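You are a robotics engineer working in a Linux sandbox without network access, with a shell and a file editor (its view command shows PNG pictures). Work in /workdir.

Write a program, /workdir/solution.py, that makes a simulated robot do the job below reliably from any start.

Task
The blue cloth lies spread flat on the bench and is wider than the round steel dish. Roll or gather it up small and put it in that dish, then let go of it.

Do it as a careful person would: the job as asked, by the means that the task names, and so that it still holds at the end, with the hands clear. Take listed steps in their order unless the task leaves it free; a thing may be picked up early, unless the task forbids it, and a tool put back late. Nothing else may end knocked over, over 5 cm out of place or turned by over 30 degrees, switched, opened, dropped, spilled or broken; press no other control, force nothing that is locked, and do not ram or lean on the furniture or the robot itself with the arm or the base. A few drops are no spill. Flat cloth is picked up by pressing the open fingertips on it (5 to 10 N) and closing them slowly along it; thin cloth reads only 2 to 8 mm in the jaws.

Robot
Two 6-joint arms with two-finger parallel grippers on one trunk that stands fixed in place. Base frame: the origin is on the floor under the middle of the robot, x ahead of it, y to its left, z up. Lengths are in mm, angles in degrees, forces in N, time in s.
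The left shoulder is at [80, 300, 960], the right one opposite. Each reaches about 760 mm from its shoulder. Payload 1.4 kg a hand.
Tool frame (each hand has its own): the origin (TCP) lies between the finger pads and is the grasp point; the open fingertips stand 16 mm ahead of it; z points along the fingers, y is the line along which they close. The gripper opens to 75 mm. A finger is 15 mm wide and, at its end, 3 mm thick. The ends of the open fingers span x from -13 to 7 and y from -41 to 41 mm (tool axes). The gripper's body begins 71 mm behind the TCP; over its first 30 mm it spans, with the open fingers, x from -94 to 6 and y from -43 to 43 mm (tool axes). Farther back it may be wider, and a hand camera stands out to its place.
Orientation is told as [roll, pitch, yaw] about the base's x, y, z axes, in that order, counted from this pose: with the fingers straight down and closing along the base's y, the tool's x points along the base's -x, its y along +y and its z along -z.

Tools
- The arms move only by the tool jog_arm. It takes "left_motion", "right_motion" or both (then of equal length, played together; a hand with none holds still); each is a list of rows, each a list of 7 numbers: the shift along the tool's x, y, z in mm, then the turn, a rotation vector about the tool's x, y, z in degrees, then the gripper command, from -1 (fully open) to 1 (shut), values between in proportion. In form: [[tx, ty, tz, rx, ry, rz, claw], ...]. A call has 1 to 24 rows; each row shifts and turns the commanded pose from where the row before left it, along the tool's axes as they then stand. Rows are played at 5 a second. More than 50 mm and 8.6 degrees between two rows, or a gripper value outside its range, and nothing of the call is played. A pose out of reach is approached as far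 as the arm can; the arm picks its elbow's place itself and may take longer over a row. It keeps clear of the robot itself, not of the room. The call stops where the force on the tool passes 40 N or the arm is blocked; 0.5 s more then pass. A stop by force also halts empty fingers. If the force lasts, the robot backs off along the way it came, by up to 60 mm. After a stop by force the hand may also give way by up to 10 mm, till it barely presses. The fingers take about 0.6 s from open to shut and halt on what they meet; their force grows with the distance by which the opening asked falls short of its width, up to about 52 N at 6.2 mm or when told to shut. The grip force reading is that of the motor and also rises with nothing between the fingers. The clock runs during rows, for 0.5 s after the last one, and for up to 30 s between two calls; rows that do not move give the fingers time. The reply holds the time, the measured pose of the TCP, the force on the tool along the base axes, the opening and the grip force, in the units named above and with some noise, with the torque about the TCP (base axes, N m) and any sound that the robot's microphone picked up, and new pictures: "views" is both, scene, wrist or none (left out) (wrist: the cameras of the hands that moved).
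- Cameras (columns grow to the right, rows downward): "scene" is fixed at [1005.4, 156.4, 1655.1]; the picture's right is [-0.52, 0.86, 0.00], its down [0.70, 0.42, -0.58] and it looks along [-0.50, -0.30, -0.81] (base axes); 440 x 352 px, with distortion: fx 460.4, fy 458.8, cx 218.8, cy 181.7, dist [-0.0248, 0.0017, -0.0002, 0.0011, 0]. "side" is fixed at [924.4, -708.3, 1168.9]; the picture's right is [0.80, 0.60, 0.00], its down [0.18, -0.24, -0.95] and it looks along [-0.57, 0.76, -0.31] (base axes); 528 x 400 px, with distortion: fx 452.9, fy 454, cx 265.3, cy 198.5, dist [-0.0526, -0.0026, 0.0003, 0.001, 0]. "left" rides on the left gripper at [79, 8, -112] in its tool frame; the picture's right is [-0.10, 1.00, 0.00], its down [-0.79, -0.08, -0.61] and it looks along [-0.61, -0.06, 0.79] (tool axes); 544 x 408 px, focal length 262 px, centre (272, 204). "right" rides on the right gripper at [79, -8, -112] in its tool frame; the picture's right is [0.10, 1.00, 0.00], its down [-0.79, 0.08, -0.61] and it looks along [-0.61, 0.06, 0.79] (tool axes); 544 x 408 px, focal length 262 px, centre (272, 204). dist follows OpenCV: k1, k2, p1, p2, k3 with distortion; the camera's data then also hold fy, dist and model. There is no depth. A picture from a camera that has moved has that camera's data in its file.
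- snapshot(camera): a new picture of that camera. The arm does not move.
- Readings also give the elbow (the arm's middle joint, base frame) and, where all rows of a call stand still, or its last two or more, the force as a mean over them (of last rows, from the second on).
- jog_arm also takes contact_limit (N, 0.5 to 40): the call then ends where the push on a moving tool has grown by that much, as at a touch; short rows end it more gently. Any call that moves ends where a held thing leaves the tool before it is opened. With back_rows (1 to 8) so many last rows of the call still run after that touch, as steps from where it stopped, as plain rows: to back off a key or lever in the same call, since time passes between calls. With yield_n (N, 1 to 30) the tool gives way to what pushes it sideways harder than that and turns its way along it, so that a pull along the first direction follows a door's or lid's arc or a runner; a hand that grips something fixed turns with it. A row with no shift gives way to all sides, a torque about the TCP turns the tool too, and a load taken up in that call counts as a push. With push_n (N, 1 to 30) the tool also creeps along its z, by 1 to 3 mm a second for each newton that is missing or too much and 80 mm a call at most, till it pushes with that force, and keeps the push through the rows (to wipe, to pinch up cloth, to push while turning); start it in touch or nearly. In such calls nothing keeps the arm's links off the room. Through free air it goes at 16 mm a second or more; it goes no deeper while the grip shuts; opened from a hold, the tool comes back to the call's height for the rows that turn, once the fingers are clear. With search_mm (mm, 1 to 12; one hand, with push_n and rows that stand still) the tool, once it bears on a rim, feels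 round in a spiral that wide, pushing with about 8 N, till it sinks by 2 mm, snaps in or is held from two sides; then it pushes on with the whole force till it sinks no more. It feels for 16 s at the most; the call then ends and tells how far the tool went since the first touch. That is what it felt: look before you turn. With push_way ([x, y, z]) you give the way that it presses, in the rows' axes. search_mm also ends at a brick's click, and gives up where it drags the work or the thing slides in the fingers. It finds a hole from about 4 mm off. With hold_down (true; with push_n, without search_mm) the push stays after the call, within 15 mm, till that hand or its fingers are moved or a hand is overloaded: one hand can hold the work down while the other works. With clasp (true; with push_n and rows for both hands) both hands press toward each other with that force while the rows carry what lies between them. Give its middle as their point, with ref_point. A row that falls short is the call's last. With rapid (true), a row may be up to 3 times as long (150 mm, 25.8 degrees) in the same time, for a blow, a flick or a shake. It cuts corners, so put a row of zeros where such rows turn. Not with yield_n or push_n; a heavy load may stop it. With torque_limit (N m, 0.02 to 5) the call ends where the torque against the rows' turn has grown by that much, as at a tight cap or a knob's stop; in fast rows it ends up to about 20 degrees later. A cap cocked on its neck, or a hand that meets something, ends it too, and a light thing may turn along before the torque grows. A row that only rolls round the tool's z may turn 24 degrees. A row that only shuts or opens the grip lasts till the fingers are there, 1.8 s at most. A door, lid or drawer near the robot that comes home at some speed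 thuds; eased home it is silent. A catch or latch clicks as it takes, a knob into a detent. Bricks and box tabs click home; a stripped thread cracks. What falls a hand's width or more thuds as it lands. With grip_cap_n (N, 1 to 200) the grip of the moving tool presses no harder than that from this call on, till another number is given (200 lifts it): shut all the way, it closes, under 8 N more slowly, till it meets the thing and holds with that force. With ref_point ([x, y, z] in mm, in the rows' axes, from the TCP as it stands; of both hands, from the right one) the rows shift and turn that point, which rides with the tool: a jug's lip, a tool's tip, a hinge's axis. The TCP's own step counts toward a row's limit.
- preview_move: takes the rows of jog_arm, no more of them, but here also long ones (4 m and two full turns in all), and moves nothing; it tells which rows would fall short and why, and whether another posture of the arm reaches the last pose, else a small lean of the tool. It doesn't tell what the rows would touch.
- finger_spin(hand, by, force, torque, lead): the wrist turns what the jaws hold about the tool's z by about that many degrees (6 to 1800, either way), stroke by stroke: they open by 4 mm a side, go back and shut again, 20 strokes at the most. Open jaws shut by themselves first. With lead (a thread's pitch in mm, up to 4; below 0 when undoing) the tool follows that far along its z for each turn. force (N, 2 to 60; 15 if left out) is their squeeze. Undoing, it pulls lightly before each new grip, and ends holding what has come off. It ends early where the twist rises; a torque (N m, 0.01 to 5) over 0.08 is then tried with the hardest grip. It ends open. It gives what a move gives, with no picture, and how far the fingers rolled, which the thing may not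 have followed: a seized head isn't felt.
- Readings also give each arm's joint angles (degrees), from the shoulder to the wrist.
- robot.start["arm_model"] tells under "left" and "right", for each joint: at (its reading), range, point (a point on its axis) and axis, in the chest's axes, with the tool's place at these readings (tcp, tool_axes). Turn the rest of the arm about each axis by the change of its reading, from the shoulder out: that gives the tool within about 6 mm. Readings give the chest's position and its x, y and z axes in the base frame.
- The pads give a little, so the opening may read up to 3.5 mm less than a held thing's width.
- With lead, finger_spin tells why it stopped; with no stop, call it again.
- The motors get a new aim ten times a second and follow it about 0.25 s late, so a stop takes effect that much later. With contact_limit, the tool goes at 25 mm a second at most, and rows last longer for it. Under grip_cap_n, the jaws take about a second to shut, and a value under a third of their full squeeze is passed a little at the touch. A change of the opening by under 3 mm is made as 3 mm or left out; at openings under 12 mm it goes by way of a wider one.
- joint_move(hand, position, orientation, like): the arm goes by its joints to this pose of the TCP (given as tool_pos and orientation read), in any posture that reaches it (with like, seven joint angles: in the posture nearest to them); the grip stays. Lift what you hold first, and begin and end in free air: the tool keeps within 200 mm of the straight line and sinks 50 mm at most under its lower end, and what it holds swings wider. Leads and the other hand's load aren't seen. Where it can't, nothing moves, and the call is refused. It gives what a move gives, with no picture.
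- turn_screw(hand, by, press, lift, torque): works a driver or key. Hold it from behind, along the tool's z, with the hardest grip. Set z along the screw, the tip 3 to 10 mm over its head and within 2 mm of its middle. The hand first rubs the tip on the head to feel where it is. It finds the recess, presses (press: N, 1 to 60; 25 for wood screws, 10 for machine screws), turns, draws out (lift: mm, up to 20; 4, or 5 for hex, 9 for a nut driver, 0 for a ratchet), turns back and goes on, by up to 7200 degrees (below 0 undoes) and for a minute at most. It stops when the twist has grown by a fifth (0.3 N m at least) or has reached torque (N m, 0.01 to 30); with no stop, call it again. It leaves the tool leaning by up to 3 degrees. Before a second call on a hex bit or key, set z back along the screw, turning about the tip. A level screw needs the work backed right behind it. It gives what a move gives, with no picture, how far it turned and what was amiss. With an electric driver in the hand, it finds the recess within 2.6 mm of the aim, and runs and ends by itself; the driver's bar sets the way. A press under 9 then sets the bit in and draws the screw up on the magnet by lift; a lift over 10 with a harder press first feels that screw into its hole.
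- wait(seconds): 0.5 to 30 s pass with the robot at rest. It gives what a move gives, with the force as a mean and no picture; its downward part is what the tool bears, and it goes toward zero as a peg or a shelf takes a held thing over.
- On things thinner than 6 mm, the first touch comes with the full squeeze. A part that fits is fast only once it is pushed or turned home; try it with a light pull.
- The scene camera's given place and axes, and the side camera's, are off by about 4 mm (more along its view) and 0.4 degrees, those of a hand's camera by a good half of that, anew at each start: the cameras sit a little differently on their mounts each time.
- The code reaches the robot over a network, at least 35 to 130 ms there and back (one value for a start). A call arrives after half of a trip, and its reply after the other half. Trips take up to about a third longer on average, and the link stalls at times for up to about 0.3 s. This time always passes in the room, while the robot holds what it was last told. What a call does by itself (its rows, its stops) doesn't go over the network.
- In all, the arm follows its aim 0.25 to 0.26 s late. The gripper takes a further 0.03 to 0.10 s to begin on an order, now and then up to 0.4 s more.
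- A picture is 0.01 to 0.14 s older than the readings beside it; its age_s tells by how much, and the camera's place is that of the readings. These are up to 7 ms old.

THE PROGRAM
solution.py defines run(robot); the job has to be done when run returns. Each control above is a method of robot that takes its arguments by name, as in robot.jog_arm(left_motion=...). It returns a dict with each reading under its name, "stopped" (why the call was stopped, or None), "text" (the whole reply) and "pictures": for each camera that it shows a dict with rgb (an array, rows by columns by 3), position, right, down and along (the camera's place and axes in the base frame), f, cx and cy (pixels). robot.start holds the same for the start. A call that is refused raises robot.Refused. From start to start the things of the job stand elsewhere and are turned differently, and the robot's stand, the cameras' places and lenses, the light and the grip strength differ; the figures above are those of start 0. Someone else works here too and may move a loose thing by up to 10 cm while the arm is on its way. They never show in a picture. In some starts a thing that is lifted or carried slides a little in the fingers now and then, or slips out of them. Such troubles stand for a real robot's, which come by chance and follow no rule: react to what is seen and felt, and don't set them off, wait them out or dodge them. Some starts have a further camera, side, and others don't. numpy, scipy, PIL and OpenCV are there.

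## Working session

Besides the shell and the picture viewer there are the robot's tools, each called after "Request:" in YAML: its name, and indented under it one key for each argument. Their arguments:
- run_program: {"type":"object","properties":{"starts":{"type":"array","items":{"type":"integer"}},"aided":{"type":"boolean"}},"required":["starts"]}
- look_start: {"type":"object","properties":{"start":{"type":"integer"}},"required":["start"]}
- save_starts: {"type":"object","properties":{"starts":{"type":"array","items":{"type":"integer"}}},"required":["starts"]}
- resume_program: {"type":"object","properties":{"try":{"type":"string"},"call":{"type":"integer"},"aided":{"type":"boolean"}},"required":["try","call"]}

Start 0 reads:
clock: 0.0
left_tool_pos: [306.3, 297.0, 1032.9]
left_orientation: [-0.5, -0.2, -0.7]
left_ft_force: [0.8, -0.8, -0.2]
left_moment: [0.02, 0.0, 0.0]
left_finger_gap: 74.9
left_grasp_force: 0.1
left_joint angles: [0.4, 4.8, 0.0, 87.4, 87.6, 89.5, -0.3]
left_elbow: [102.0, 299.9, 1223.1]
right_tool_pos: [290.4, -269.2, 1033.0]
right_orientation: [0.5, -0.9, -0.1]
right_ft_force: [0.6, -1.0, 0.4]
right_moment: [0.01, -0.02, 0.02]
right_finger_gap: 74.9
right_grasp_force: 0.1
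right_joint angles: [6.2, 1.1, 0.0, 91.2, 86.7, 89.6, 6.2]
right_elbow: [85.0, -296.9, 1224.1]
chest position: [-0.0, -0.1, 960.1]
chest axes: [[1.0, -0.0005, 0.0], [0.0005, 1.0, 0.0], [0.0, 0.0, 1.0]]
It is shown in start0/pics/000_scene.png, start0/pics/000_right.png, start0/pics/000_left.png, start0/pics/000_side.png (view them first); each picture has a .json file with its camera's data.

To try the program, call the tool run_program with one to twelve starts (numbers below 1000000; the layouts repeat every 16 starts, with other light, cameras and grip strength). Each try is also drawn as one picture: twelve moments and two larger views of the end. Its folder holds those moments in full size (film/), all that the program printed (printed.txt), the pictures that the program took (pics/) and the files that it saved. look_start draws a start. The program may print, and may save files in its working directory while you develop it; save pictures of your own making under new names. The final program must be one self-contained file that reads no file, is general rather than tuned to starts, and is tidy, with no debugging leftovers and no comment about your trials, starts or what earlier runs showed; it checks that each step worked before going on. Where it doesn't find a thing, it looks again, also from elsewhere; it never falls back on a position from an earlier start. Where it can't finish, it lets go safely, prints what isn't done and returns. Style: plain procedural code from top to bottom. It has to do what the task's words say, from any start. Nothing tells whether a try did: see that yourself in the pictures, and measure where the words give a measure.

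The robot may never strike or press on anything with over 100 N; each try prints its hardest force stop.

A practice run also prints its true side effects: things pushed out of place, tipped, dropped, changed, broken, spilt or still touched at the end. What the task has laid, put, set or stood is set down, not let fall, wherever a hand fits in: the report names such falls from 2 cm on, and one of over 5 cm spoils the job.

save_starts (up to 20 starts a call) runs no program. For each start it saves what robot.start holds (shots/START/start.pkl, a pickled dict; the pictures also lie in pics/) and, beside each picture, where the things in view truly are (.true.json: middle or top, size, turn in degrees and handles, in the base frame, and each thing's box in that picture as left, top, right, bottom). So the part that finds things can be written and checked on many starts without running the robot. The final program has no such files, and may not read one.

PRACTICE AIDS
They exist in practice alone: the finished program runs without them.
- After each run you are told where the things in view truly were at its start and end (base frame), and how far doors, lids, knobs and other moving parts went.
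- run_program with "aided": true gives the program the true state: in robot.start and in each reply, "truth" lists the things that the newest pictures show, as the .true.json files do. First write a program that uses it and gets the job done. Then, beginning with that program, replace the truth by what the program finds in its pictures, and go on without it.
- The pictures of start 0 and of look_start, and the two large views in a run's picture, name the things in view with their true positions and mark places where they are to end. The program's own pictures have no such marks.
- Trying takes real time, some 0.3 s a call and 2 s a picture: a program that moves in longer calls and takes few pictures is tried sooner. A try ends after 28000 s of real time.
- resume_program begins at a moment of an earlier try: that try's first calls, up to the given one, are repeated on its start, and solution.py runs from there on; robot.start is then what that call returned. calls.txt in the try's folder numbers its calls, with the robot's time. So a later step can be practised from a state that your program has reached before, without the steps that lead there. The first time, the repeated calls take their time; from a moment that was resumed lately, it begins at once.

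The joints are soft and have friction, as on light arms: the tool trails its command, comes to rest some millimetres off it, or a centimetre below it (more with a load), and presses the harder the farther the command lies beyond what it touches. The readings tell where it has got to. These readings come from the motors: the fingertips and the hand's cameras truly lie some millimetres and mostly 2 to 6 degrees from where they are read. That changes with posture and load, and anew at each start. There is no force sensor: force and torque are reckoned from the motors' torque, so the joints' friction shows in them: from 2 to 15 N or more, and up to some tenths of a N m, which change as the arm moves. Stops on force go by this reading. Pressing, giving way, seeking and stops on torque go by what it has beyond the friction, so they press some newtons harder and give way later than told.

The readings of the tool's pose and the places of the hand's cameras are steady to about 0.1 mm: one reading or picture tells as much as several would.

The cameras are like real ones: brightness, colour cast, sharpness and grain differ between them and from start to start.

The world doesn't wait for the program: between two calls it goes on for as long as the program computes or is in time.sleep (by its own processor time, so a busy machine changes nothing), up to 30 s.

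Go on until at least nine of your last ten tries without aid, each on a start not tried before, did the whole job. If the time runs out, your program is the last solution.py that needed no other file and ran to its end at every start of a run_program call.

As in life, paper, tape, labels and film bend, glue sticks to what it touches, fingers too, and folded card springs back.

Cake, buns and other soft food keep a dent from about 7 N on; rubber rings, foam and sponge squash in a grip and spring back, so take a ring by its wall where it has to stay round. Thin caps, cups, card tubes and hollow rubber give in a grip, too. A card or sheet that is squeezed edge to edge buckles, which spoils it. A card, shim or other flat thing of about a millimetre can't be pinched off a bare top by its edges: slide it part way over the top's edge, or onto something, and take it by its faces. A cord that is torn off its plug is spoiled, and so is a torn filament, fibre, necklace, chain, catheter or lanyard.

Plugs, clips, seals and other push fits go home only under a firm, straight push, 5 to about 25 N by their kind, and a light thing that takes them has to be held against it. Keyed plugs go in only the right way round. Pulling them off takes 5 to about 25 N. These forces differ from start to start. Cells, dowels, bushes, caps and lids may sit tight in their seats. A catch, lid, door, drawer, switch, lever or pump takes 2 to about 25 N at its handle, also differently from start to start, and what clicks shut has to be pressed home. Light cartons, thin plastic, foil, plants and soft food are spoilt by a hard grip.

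```bash
cd /workdir; ls -laR . | head -50; for f in start0/pics/*.json; do echo $f; cat $f; echo; done; nproc; python3 -c "import cv2, numpy, scipy; print(cv2.__version__, numpy.__version__, scipy.__version__)"
```

```text
.:
total 16
drwxr-xr-x  4 agent agent 4096 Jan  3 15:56 .
drwxr-xr-x 22 root  root  4096 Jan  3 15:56 ..
drwxr-xr-x  2 agent agent 4096 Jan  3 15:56 pics
drwxr-xr-x  3 agent agent 4096 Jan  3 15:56 start0

./pics:
total 8
drwxr-xr-x 2 agent agent 4096 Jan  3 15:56 .
drwxr-xr-x 4 agent agent 4096 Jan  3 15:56 ..

./start0:
total 12
drwxr-xr-x 3 agent agent 4096 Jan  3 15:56 .
drwxr-xr-x 4 agent agent 4096 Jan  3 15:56 ..
drwxr-xr-x 2 agent agent 4096 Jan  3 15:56 pics

./start0/pics:
total 1132
drwxr-xr-x 2 agent agent   4096 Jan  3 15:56 .
drwxr-xr-x 3 agent agent   4096 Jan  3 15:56 ..
-rw-r--r-- 1 agent agent    197 Jan  1  1970 000_left.json
-rw-r--r-- 1 agent agent 268103 Jan  1  1970 000_left.png
-rw-r--r-- 1 agent agent    195 Jan  1  1970 000_right.json
-rw-r--r-- 1 agent agent 333551 Jan  1  1970 000_right.png
-rw-r--r-- 1 agent agent    274 Jan  1  1970 000_scene.json
-rw-r--r-- 1 agent agent 228779 Jan  1  1970 000_scene.png
-rw-r--r-- 1 agent agent    272 Jan  1  1970 000_side.json
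-rw-r--r-- 1 agent agent 297159 Jan  1  1970 000_side.png
start0/pics/000_left.json
{"position": [225.9, 306.7, 1145.9], "right": [0.1087, 0.994, -0.0095], "down": [0.7849, -0.0799, 0.6145], "along": [0.6101, -0.0743, -0.7888], "f": 262.3, "cx": 272.0, "cy": 204.0, "age_s": 0.101}
start0/pics/000_right.json
{"position": [209.1, -277.6, 1144.5], "right": [-0.0962, 0.9954, 0.0063], "down": [0.7778, 0.0713, 0.6245], "along": [0.6211, 0.065, -0.781], "f": 262.3, "cx": 272.0, "cy": 204.0, "age_s": 0.093}
start0/pics/000_scene.json
{"position": [1005.4, 156.4, 1655.1], "right": [-0.5173, 0.8558, 0.0], "down": [0.6958, 0.4205, -0.5823], "along": [-0.4983, -0.3012, -0.813], "f": 460.4, "cx": 218.8, "cy": 181.7, "fy": 458.8, "dist": [-0.0248, 0.0017, -0.0002, 0.0011, 0], "model": "radial", "age_s": 0.08}
start0/pics/000_side.json
{"position": [924.4, -708.3, 1168.9], "right": [0.7981, 0.6025, 0.0], "down": [0.1839, -0.2436, -0.9523], "along": [-0.5737, 0.76, -0.3052], "f": 452.9, "cx": 265.3, "cy": 198.5, "fy": 454.0, "dist": [-0.0526, -0.0026, 0.0003, 0.001, 0], "model": "radial", "age_s": 0.105}
2
4.12.0 2.3.5 1.16.1
```

View /workdir/start0/pics/000_scene.png

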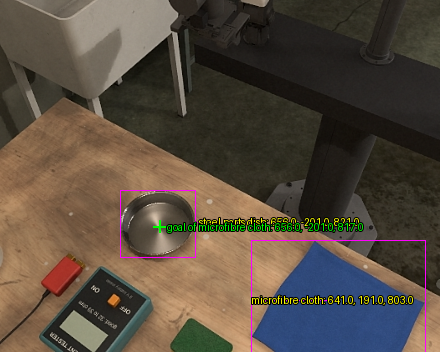

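View /workdir/start0/pics/000_right.png

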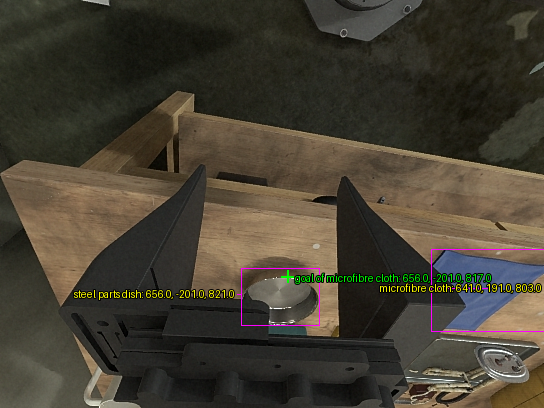

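View /workdir/start0/pics/000_left.png

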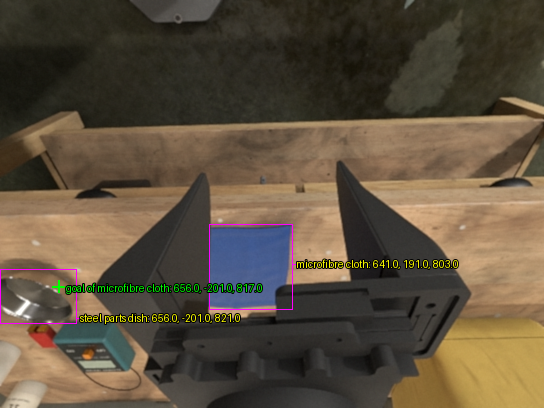

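View /workdir/start0/pics/000_side.png

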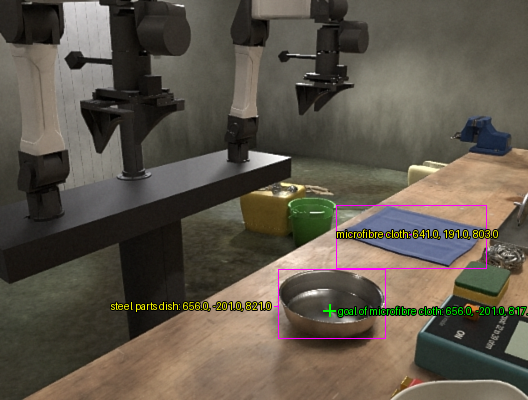

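Request:
save_starts:
  starts: [0,1,2,3,4,5,6,7,8,9,10,11,12,13,14,15]

```text
shots/0: start.pkl, pics/000_scene.true.json, pics/000_right.true.json, pics/000_left.true.json, pics/000_side.true.json
shots/1: start.pkl, pics/000_scene.true.json, pics/000_right.true.json, pics/000_left.true.json, pics/000_side.true.json
shots/2: start.pkl, pics/000_scene.true.json, pics/000_right.true.json, pics/000_left.true.json, pics/000_side.true.json
shots/3: start.pkl, pics/000_scene.true.json, pics/000_right.true.json, pics/000_left.true.json, pics/000_side.true.json
shots/4: start.pkl, pics/000_scene.true.json, pics/000_right.true.json, pics/000_left.true.json, pics/000_side.true.json
shots/5: start.pkl, pics/000_scene.true.json, pics/000_right.true.json, pics/000_left.true.json, pics/000_side.true.json
shots/6: start.pkl, pics/000_scene.true.json, pics/000_right.true.json, pics/000_left.true.json, pics/000_side.true.json
shots/7: start.pkl, pics/000_scene.true.json, pics/000_right.true.json, pics/000_left.true.json, pics/000_side.true.json
shots/8: start.pkl, pics/000_scene.true.json, pics/000_right.true.json, pics/000_left.true.json, pics/000_side.true.json
shots/9: start.pkl, pics/000_scene.true.json, pics/000_right.true.json, pics/000_left.true.json, pics/000_side.true.json
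shots/10: start.pkl, pics/000_scene.true.json, pics/000_right.true.json, pics/000_left.true.json, pics/000_side.true.json
shots/11: start.pkl, pics/000_scene.true.json, pics/000_right.true.json, pics/000_left.true.json, pics/000_side.true.json
shots/12: start.pkl, pics/000_scene.true.json, pics/000_right.true.json, pics/000_left.true.json, pics/000_side.true.json
shots/13: start.pkl, pics/000_scene.true.json, pics/000_right.true.json, pics/000_left.true.json, pics/000_side.true.json
shots/14: start.pkl, pics/000_scene.true.json, pics/000_right.true.json, pics/000_left.true.json, pics/000_side.true.json
shots/15: start.pkl, pics/000_scene.true.json, pics/000_right.true.json, pics/000_left.true.json, pics/000_side.true.json
```

```bash
cd /workdir; ls shots/0 shots/0/pics; cat shots/0/pics/000_scene.true.json; echo; python3 -c "
import pickle
s=pickle.load(open('shots/0/start.pkl','rb'))
for k,v in s.items():
    if k=='pictures':
        for c,p in v.items(): print(c,{a:(b if a!='rgb' else b.shape) for a,b in p.items()})
    else: print(k,':',v)
"
```

```text
shots/0:
pics
start.pkl

shots/0/pics:
000_left.json
000_left.png
000_left.true.json
000_right.json
000_right.png
000_right.true.json
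000_scene.json
000_scene.png
000_scene.true.json
000_side.json
000_side.png
000_side.true.json
{"time_s": 0.0, "things": [{"name": "microfibre cloth", "centre": [641.0, 191.0, 803.0], "corners": [[762.0, 303.0, 803.0], [526.0, 318.0, 803.0], [512.0, 85.0, 804.0], [748.0, 69.0, 803.0]], "top_z": 805.0, "own_corners": [[526.0, 318.0, 803.0], [512.0, 85.0, 804.0], [748.0, 69.0, 803.0], [762.0, 303.0, 803.0]], "lies_open": 1.0, "box": [251, 240, 425, 365]}, {"name": "steel parts dish", "centre": [656.0, -201.0, 821.0], "size": [150.0, 146.0, 42.0], "yaw": 5.0, "tilt": 0, "foot_top_z": [800.0, 842.0], "box": [120, 190, 195, 257]}]}
stopped : None
text : clock: 0.0
left_tool_pos: [306.3, 297.0, 1032.9]
left_orientation: [-0.5, -0.2, -0.7]
left_ft_force: [0.8, -0.8, -0.2]
left_moment: [0.02, 0.0, 0.0]
left_finger_gap: 74.9
left_grasp_force: 0.1
left_joint angles: [0.4, 4.8, 0.0, 87.4, 87.6, 89.5, -0.3]
left_elbow: [102.0, 299.9, 1223.1]
right_tool_pos: [290.4, -269.2, 1033.0]
right_orientation: [0.5, -0.9, -0.1]
right_ft_force: [0.6, -1.0, 0.4]
right_moment: [0.01, -0.02, 0.02]
right_finger_gap: 74.9
right_grasp_force: 0.1
right_joint angles: [6.2, 1.1, 0.0, 91.2, 86.7, 89.6, 6.2]
right_elbow: [85.0, -296.9, 1224.1]
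chest position: [-0.0, -0.1, 960.1]
chest axes: [[1.0, -0.0005, 0.0], [0.0005, 1.0, 0.0], [0.0, 0.0, 1.0]]
clock : 0.0
left_tool_pos : [306.3, 297.0, 1032.9]
left_orientation : [-0.5, -0.2, -0.7]
left_ft_force : [0.8, -0.8, -0.2]
left_moment : [0.02, 0.0, 0.0]
left_finger_gap : 74.9
left_grasp_force : 0.1
left_joint angles : [0.4, 4.8, 0.0, 87.4, 87.6, 89.5, -0.3]
left_elbow : [102.0, 299.9, 1223.1]
right_tool_pos : [290.4, -269.2, 1033.0]
right_orientation : [0.5, -0.9, -0.1]
right_ft_force : [0.6, -1.0, 0.4]
right_moment : [0.01, -0.02, 0.02]
right_finger_gap : 74.9
right_grasp_force : 0.1
right_joint angles : [6.2, 1.1, 0.0, 91.2, 86.7, 89.6, 6.2]
right_elbow : [85.0, -296.9, 1224.1]
chest position : [-0.0, -0.1, 960.1]
chest axes : [[1.0, -0.0005, 0.0], [0.0005, 1.0, 0.0], [0.0, 0.0, 1.0]]
scene {'position': array([1005.4,  156.4, 1655.1]), 'right': array([-0.5173,  0.8558,  0.    ]), 'down': array([ 0.6958,  0.4205, -0.5823]), 'along': array([-0.4983, -0.3012, -0.813 ]), 'f': 460.4, 'cx': 218.8, 'cy': 181.7, 'fy': 458.8, 'dist': array([-0.0248,  0.0017, -0.0002,  0.0011,  0.    ]), 'model': 'radial', 'age_s': 0.08, 'rgb': (352, 440, 3)}
right {'position': array([ 209.1, -277.6, 1144.5]), 'right': array([-0.0962,  0.9954,  0.0063]), 'down': array([0.7778, 0.0713, 0.6245]), 'along': array([ 0.6211,  0.065 , -0.781 ]), 'f': 262.3, 'cx': 272.0, 'cy': 204.0, 'age_s': 0.093, 'rgb': (408, 544, 3)}
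left {'position': array([ 225.9,  306.7, 1145.9]), 'right': array([ 0.1087,  0.994 , -0.0095]), 'down': array([ 0.7849, -0.0799,  0.6145]), 'along': array([ 0.6101, -0.0743, -0.7888]), 'f': 262.3, 'cx': 272.0, 'cy': 204.0, 'age_s': 0.101, 'rgb': (408, 544, 3)}
side {'position': array([ 924.4, -708.3, 1168.9]), 'right': array([0.7981, 0.6025, 0.    ]), 'down': array([ 0.1839, -0.2436, -0.9523]), 'along': array([-0.5737,  0.76  , -0.3052]), 'f': 452.9, 'cx': 265.3, 'cy': 198.5, 'fy': 454.0, 'dist': array([-0.0526, -0.0026,  0.0003,  0.001 ,  0.    ]), 'model': 'radial', 'age_s': 0.105, 'rgb': (400, 528, 3)}
arm_model : {'left': {'at': [0.38, 4.85, 0.0, 87.43, 87.57, 89.47, -0.25], 'range': [[-148.0, 173.0], [-88.0, 118.0], [0.0, 0.0], [2.0, 175.0], [-88.0, 88.0], [2.0, 178.0], [-118.0, 118.0]], 'point': [[60.0, 300.0, -40.9], [80.0, 299.8, 0.0], [80.0, 299.8, 0.0], [102.3, 299.7, 263.1], [349.5, 298.1, 313.3], [389.2, 297.8, 239.4], [349.8, 297.8, 204.0]], 'axis': [[0.0, 0.0, -1.0], [0.0066, 1.0, 0.0], [0.0, 0.0, 0.0], [0.0066, 1.0, 0.0], [0.0066, 1.0, 0.0], [1.0, -0.0066, 0.0027], [-0.0026, 0.0093, 1.0]], 'slides': [False, False, False, False, False, False, False], 'tcp': [306.1, 297.0, 72.9], 'tool_axes': [[-0.9999, 0.011, -0.0027], [0.011, 0.9999, -0.0092], [0.0026, -0.0093, -1.0]]}, 'right': {'at': [6.17, 1.13, 0.0, 91.22, 86.72, 89.62, 6.25], 'range': [[-148.0, 173.0], [-88.0, 118.0], [0.0, 0.0], [2.0, 175.0], [-88.0, 88.0], [2.0, 178.0], [-118.0, 118.0]], 'point': [[60.0, -300.0, -40.9], [79.9, -297.8, 0.0], [79.9, -297.8, 0.0], [85.0, -297.3, 263.9], [330.9, -270.7, 313.9], [371.3, -266.3, 240.5], [332.6, -270.3, 204.6]], 'axis': [[0.0, 0.0, 1.0], [-0.1075, 0.9942, 0.0], [0.0, 0.0, 0.0], [-0.1075, 0.9942, 0.0], [-0.1075, 0.9942, 0.0], [-0.9941, -0.1075, -0.0164], [0.0156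, 0.0083, -0.9998]], 'slides': [False, False, False, False, False, False, False], 'tcp': [290.7, -269.1, 72.9], 'tool_axes': [[-0.9999, 0.0014, -0.0155], [0.0012, 1.0, 0.0084], [0.0156, 0.0083, -0.9998]]}}
```

```bash
cd /workdir; python3 -c "
import pickle,json,glob,numpy as np,cv2
ims=[]
for i in range(16):
    s=pickle.load(open(f'shots/{i}/start.pkl','rb'))
    print(i, list(s['pictures']), s['pictures']['scene']['position'], s['pictures']['scene']['rgb'].shape, s['left_tool_pos'], s['right_tool_pos'], s['chest position'])
    t={}
    for f in glob.glob(f'shots/{i}/pics/*.true.json'):
        d=json.load(open(f))
        d=d if isinstance(d,list) else d.get('things',d)
        for o in d: t[o['name']]={k:v for k,v in o.items() if k not in('name','box')}
    for k,v in t.items(): print('    ',k,v)
    ims.append(cv2.resize(s['pictures']['scene']['rgb'],(440,352)))
m=np.vstack([np.hstack(ims[r*4:r*4+4]) for r in range(4)])
cv2.imwrite('m_scene.png',m[...,::-1])
"
```

```text
0 ['scene', 'right', 'left', 'side'] [1005.4  156.4 1655.1] (352, 440, 3) [306.3, 297.0, 1032.9] [290.4, -269.2, 1033.0] [-0.0, -0.1, 960.1]
     microfibre cloth {'centre': [641.0, 191.0, 803.0], 'corners': [[762.0, 303.0, 803.0], [526.0, 318.0, 803.0], [512.0, 85.0, 804.0], [748.0, 69.0, 803.0]], 'top_z': 805.0, 'own_corners': [[526.0, 318.0, 803.0], [512.0, 85.0, 804.0], [748.0, 69.0, 803.0], [762.0, 303.0, 803.0]], 'lies_open': 1.0}
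     steel parts dish {'centre': [656.0, -201.0, 821.0], 'size': [150.0, 146.0, 42.0], 'yaw': 5.0, 'tilt': 0, 'foot_top_z': [800.0, 842.0]}
1 ['scene', 'right', 'left', 'side'] [ 213.9 -374.  1611.8] (352, 440, 3) [305.8, 300.3, 1032.0] [239.4, -127.1, 1032.9] [-0.1, 0.1, 960.0]
     microfibre cloth {'centre': [646.0, 172.0, 803.0], 'corners': [[775.0, 274.0, 803.0], [541.0, 307.0, 803.0], [509.0, 76.0, 804.0], [744.0, 42.0, 803.0]], 'top_z': 805.0, 'own_corners': [[541.0, 307.0, 803.0], [509.0, 76.0, 804.0], [744.0, 42.0, 803.0], [775.0, 274.0, 803.0]], 'lies_open': 1.0}
     steel parts dish {'centre': [589.0, -87.0, 821.0], 'size': [150.0, 146.0, 42.0], 'yaw': 122.0, 'tilt': 0, 'foot_top_z': [800.0, 842.0]}
2 ['scene', 'right', 'left', 'side'] [ 995.  -277.  1478.4] (352, 440, 3) [306.1, 300.4, 1031.5] [247.7, -116.9, 1032.3] [0.0, 0.1, 960.1]
     microfibre cloth {'centre': [639.0, 238.0, 803.0], 'corners': [[756.0, 354.0, 803.0], [520.0, 361.0, 803.0], [515.0, 127.0, 804.0], [752.0, 120.0, 803.0]], 'top_z': 805.0, 'own_corners': [[520.0, 361.0, 803.0], [515.0, 127.0, 804.0], [752.0, 120.0, 803.0], [756.0, 354.0, 803.0]], 'lies_open': 1.0}
     steel parts dish {'centre': [636.0, -20.0, 821.0], 'size': [150.0, 146.0, 42.0], 'yaw': -17.0, 'tilt': 0, 'foot_top_z': [800.0, 842.0]}
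3 ['scene', 'right', 'left', 'side'] [ 987.1  558.9 1477.9] (352, 440, 3) [305.4, 298.3, 1031.6] [286.3, -169.7, 1032.5] [0.1, 0.1, 960.1]
     microfibre cloth {'centre': [700.0, 252.0, 803.0], 'corners': [[813.0, 372.0, 803.0], [577.0, 371.0, 803.0], [579.0, 137.0, 804.0], [816.0, 138.0, 803.0]], 'top_z': 805.0, 'own_corners': [[577.0, 371.0, 803.0], [579.0, 137.0, 804.0], [816.0, 138.0, 803.0], [813.0, 372.0, 803.0]], 'lies_open': 1.0}
     steel parts dish {'centre': [716.0, -122.0, 821.0], 'size': [150.0, 146.0, 42.0], 'yaw': 7.0, 'tilt': 0, 'foot_top_z': [800.0, 842.0]}
4 ['scene', 'right', 'left', 'side'] [ 116.3  330.5 1643.4] (352, 440, 3) [246.1, 116.7, 1032.3] [397.0, -301.8, 884.4] [-0.1, -0.1, 960.1]
     microfibre cloth {'centre': [660.0, 313.0, 803.0], 'corners': [[768.0, 437.0, 803.0], [532.0, 427.0, 803.0], [543.0, 193.0, 804.0], [780.0, 203.0, 803.0]], 'top_z': 805.0, 'own_corners': [[532.0, 427.0, 803.0], [543.0, 193.0, 804.0], [780.0, 203.0, 803.0], [768.0, 437.0, 803.0]], 'lies_open': 1.0}
     steel parts dish {'centre': [696.0, 89.0, 821.0], 'size': [150.0, 146.0, 42.0], 'yaw': 98.0, 'tilt': 0, 'foot_top_z': [800.0, 842.0]}
5 ['scene', 'right', 'left', 'side'] [1091.2  -53.9 1559.8] (352, 440, 3) [305.9, 299.9, 1031.4] [287.6, -168.0, 1032.2] [0.0, 0.1, 960.2]
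     microfibre cloth {'centre': [674.0, 231.0, 803.0], 'corners': [[796.0, 342.0, 803.0], [560.0, 358.0, 803.0], [545.0, 125.0, 804.0], [781.0, 108.0, 803.0]], 'top_z': 805.0, 'own_corners': [[560.0, 358.0, 803.0], [545.0, 125.0, 804.0], [781.0, 108.0, 803.0], [796.0, 342.0, 803.0]], 'lies_open': 1.0}
     steel parts dish {'centre': [691.0, -75.0, 821.0], 'size': [150.0, 146.0, 42.0], 'yaw': 8.0, 'tilt': 0, 'foot_top_z': [800.0, 842.0]}
6 ['scene', 'right', 'left', 'side'] [1074.3   62.7 1543.4] (352, 440, 3) [305.6, 299.5, 1031.2] [246.0, -118.2, 1033.2] [-0.0, 0.0, 960.0]
     microfibre cloth {'centre': [648.0, 243.0, 803.0], 'corners': [[762.0, 362.0, 803.0], [526.0, 363.0, 803.0], [526.0, 129.0, 804.0], [762.0, 128.0, 803.0]], 'top_z': 805.0, 'own_corners': [[526.0, 363.0, 803.0], [526.0, 129.0, 804.0], [762.0, 128.0, 803.0], [762.0, 362.0, 803.0]], 'lies_open': 1.0}
     steel parts dish {'centre': [647.0, 2.0, 821.0], 'size': [150.0, 146.0, 42.0], 'yaw': 46.0, 'tilt': 0, 'foot_top_z': [800.0, 842.0]}
7 ['scene', 'right', 'left', 'side'] [1056.2   69.9 1540. ] (352, 440, 3) [247.1, 115.1, 1032.7] [244.9, -124.4, 1036.3] [-0.1, 0.2, 959.9]
     microfibre cloth {'centre': [604.0, 340.0, 803.0], 'corners': [[706.0, 469.0, 803.0], [471.0, 448.0, 803.0], [494.0, 215.0, 804.0], [729.0, 237.0, 803.0]], 'top_z': 805.0, 'own_corners': [[471.0, 448.0, 803.0], [494.0, 215.0, 804.0], [729.0, 237.0, 803.0], [706.0, 469.0, 803.0]], 'lies_open': 1.0}
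     steel parts dish {'centre': [635.0, -15.0, 821.0], 'size': [150.0, 146.0, 42.0], 'yaw': 19.0, 'tilt': 0, 'foot_top_z': [800.0, 842.0]}
8 ['scene', 'right', 'left', 'side'] [  78.7  579.5 1425. ] (352, 440, 3) [282.3, 178.8, 1032.6] [396.1, -300.5, 884.6] [0.2, 0.1, 960.1]
     microfibre cloth {'centre': [603.0, 346.0, 803.0], 'corners': [[707.0, 475.0, 803.0], [471.0, 455.0, 803.0], [492.0, 222.0, 804.0], [728.0, 242.0, 803.0]], 'top_z': 805.0, 'own_corners': [[471.0, 455.0, 803.0], [492.0, 222.0, 804.0], [728.0, 242.0, 803.0], [707.0, 475.0, 803.0]], 'lies_open': 1.0}
     steel parts dish {'centre': [621.0, 129.0, 821.0], 'size': [150.0, 146.0, 42.0], 'yaw': -148.0, 'tilt': 0, 'foot_top_z': [800.0, 842.0]}
9 ['scene', 'right', 'left', 'side'] [ 212.8  729.1 1883.6] (352, 440, 3) [398.4, 300.3, 885.4] [393.3, -302.8, 884.4] [0.0, 0.1, 960.1]
     microfibre cloth {'centre': [674.0, 349.0, 803.0], 'corners': [[781.0, 475.0, 803.0], [544.0, 461.0, 803.0], [560.0, 228.0, 804.0], [796.0, 242.0, 803.0]], 'top_z': 805.0, 'own_corners': [[544.0, 461.0, 803.0], [560.0, 228.0, 804.0], [796.0, 242.0, 803.0], [781.0, 475.0, 803.0]], 'lies_open': 1.0}
     steel parts dish {'centre': [718.0, 23.0, 821.0], 'size': [150.0, 146.0, 42.0], 'yaw': -138.0, 'tilt': 0, 'foot_top_z': [800.0, 842.0]}
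10 ['scene', 'right', 'left', 'side'] [1128.  -301.7 1469.9] (352, 440, 3) [305.2, 299.9, 1032.9] [269.7, -195.8, 1033.0] [0.2, -0.1, 960.0]
     microfibre cloth {'centre': [660.0, 251.0, 803.0], 'corners': [[779.0, 365.0, 803.0], [543.0, 376.0, 803.0], [533.0, 142.0, 804.0], [770.0, 131.0, 803.0]], 'top_z': 805.0, 'own_corners': [[543.0, 376.0, 803.0], [533.0, 142.0, 804.0], [770.0, 131.0, 803.0], [779.0, 365.0, 803.0]], 'lies_open': 1.0}
     steel parts dish {'centre': [669.0, -137.0, 821.0], 'size': [150.0, 146.0, 42.0], 'yaw': 59.0, 'tilt': 0, 'foot_top_z': [800.0, 842.0]}
11 ['scene', 'right', 'left', 'side'] [ 942.9 -386.7 1483.8] (352, 440, 3) [303.1, 300.2, 1031.0] [249.7, -109.4, 1031.4] [0.0, 0.1, 960.0]
     microfibre cloth {'centre': [704.0, 217.0, 803.0], 'corners': [[824.0, 329.0, 803.0], [588.0, 343.0, 803.0], [576.0, 110.0, 804.0], [812.0, 95.0, 803.0]], 'top_z': 805.0, 'own_corners': [[588.0, 343.0, 803.0], [576.0, 110.0, 804.0], [812.0, 95.0, 803.0], [824.0, 329.0, 803.0]], 'lies_open': 1.0}
     steel parts dish {'centre': [679.0, -25.0, 821.0], 'size': [150.0, 146.0, 42.0], 'yaw': -164.0, 'tilt': 0, 'foot_top_z': [800.0, 842.0]}
12 ['scene', 'right', 'left', 'side'] [1099.1 -298.5 1436.3] (352, 440, 3) [305.0, 300.1, 1032.4] [268.5, -196.1, 1032.2] [0.1, -0.0, 960.0]
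     microfibre cloth {'centre': [696.0, 229.0, 803.0], 'corners': [[816.0, 342.0, 803.0], [580.0, 355.0, 803.0], [569.0, 121.0, 804.0], [805.0, 109.0, 803.0]], 'top_z': 805.0, 'own_corners': [[580.0, 355.0, 803.0], [569.0, 121.0, 804.0], [805.0, 109.0, 803.0], [816.0, 342.0, 803.0]], 'lies_open': 1.0}
     steel parts dish {'centre': [683.0, -90.0, 821.0], 'size': [150.0, 146.0, 42.0], 'yaw': 6.0, 'tilt': 0, 'foot_top_z': [800.0, 842.0]}
13 ['scene', 'right', 'left', 'side'] [ 118.7  497.2 1565.5] (352, 440, 3) [305.6, 298.0, 1033.0] [295.7, -259.7, 1033.1] [-0.0, -0.1, 960.0]
     microfibre cloth {'centre': [597.0, 261.0, 803.0], 'corners': [[704.0, 386.0, 803.0], [468.0, 373.0, 803.0], [483.0, 140.0, 804.0], [719.0, 153.0, 803.0]], 'top_z': 805.0, 'own_corners': [[468.0, 373.0, 803.0], [483.0, 140.0, 804.0], [719.0, 153.0, 803.0], [704.0, 386.0, 803.0]], 'lies_open': 1.0}
     steel parts dish {'centre': [612.0, -142.0, 821.0], 'size': [150.0, 146.0, 42.0], 'yaw': -74.0, 'tilt': 0, 'foot_top_z': [800.0, 842.0]}
14 ['scene', 'right', 'left', 'side'] [1088.3 -316.5 1379.2] (352, 440, 3) [308.6, 299.9, 1033.1] [270.8, -192.7, 1032.9] [0.1, 0.1, 960.1]
     microfibre cloth {'centre': [704.0, 223.0, 803.0], 'corners': [[827.0, 333.0, 803.0], [591.0, 352.0, 803.0], [574.0, 119.0, 804.0], [810.0, 99.0, 803.0]], 'top_z': 805.0, 'own_corners': [[591.0, 352.0, 803.0], [574.0, 119.0, 804.0], [810.0, 99.0, 803.0], [827.0, 333.0, 803.0]], 'lies_open': 1.0}
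     steel parts dish {'centre': [622.0, -75.0, 821.0], 'size': [150.0, 146.0, 42.0], 'yaw': 24.0, 'tilt': 0, 'foot_top_z': [800.0, 842.0]}
15 ['scene', 'right', 'left', 'side'] [1159.4  -82.4 1501.7] (352, 440, 3) [279.1, 180.6, 1032.4] [397.7, -299.7, 884.5] [0.1, 0.0, 960.2]
     microfibre cloth {'centre': [618.0, 337.0, 803.0], 'corners': [[724.0, 464.0, 803.0], [488.0, 448.0, 803.0], [505.0, 215.0, 804.0], [741.0, 231.0, 803.0]], 'top_z': 805.0, 'own_corners': [[488.0, 448.0, 803.0], [505.0, 215.0, 804.0], [741.0, 231.0, 803.0], [724.0, 464.0, 803.0]], 'lies_open': 1.0}
     steel parts dish {'centre': [625.0, 132.0, 821.0], 'size': [150.0, 146.0, 42.0], 'yaw': 163.0, 'tilt': 0, 'foot_top_z': [800.0, 842.0]}
```

View /workdir/m_scene.png

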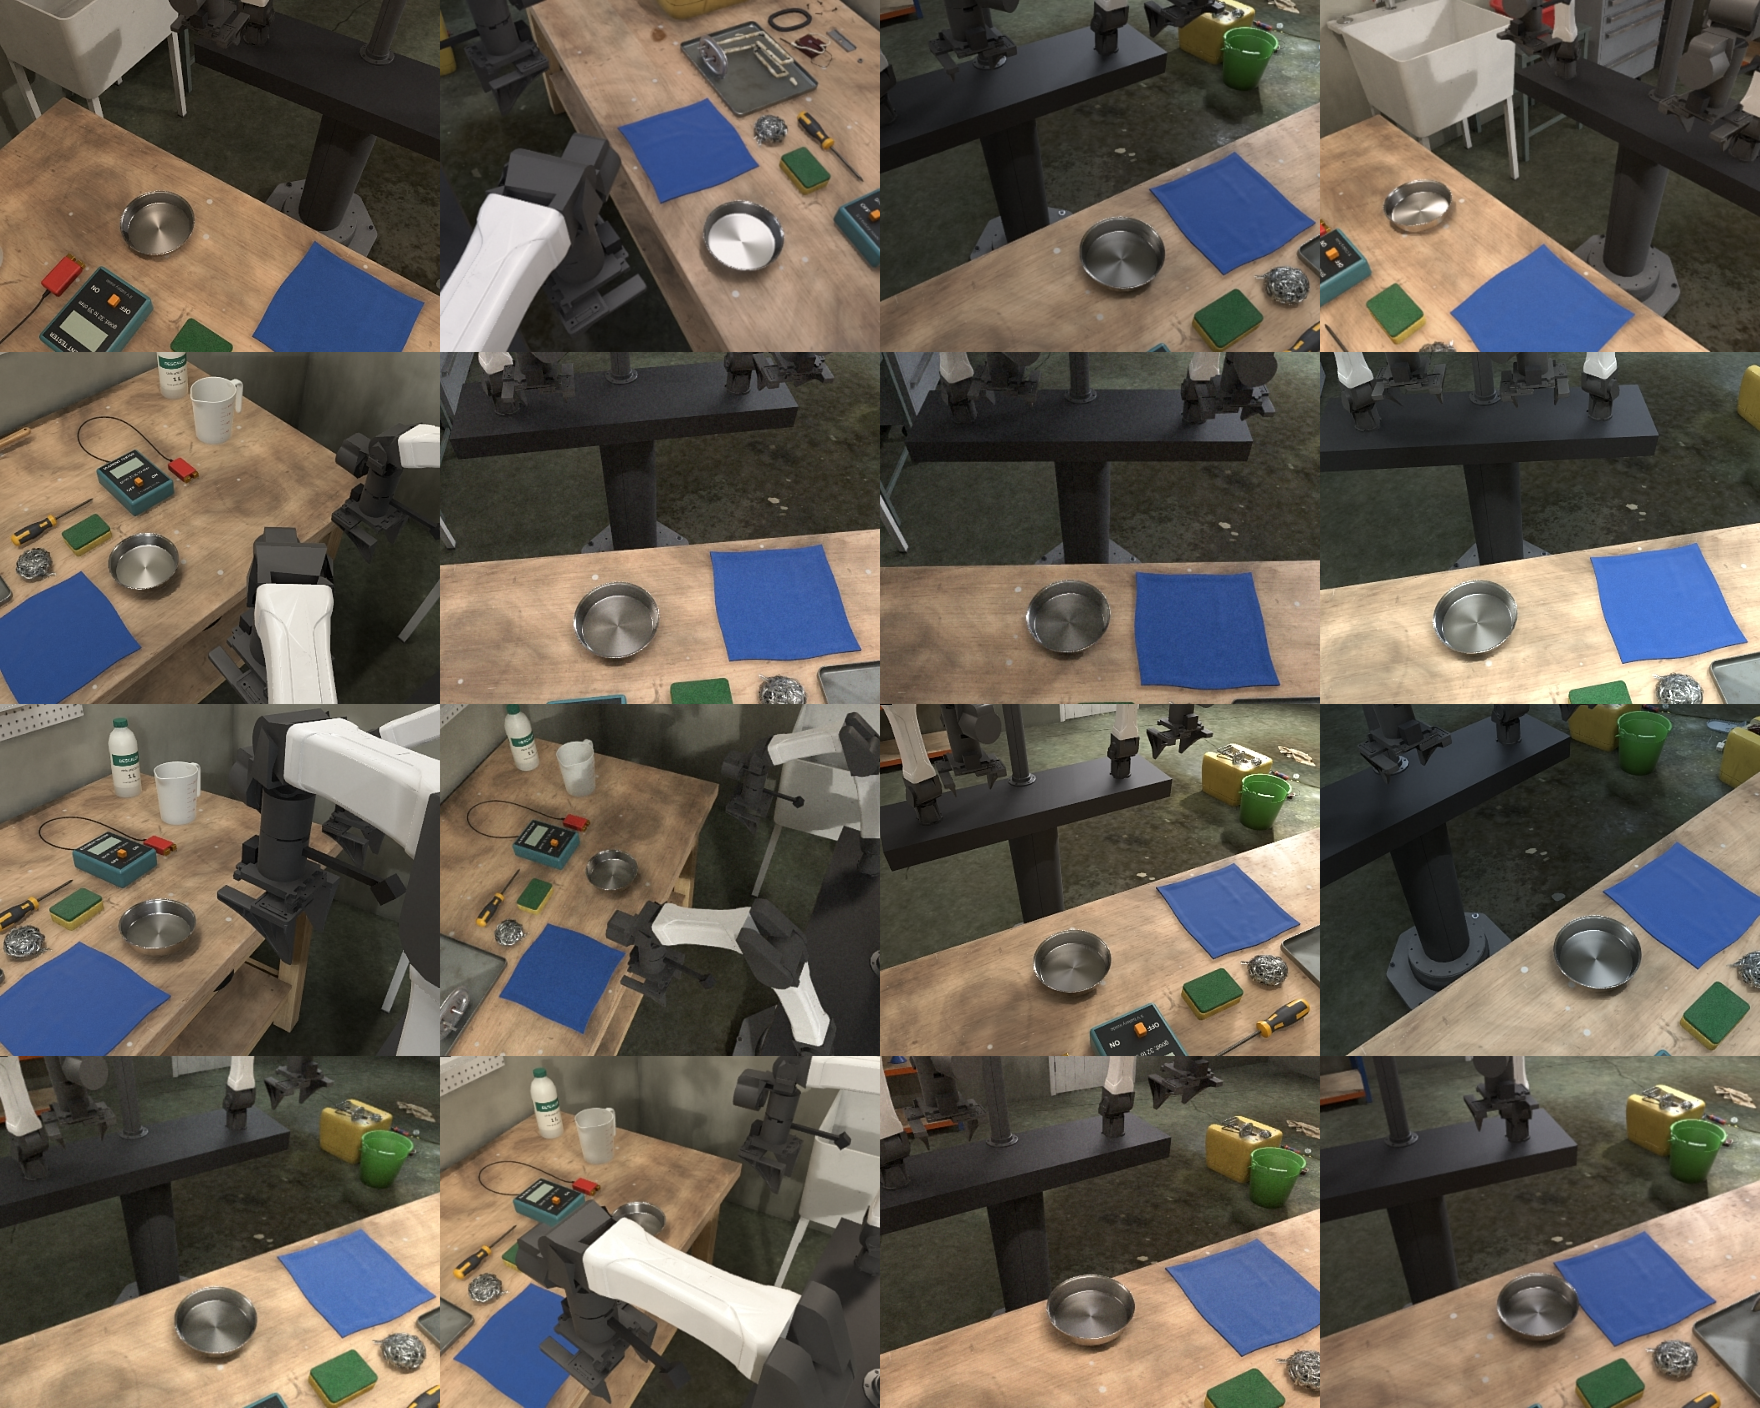

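```bash
cd /workdir; python3 -c "
import pickle,json,glob,numpy as np,cv2
for cam in ['side','left','right']:
  ims=[]
  for i in range(16):
    s=pickle.load(open(f'shots/{i}/start.pkl','rb'))
    ims.append(cv2.resize(s['pictures'][cam]['rgb'],(440,330)))
  m=np.vstack([np.hstack(ims[r*4:r*4+4]) for r in range(4)])
  cv2.imwrite(f'm_{cam}.png',m[...,::-1])
"
```

```text
(no output)
```

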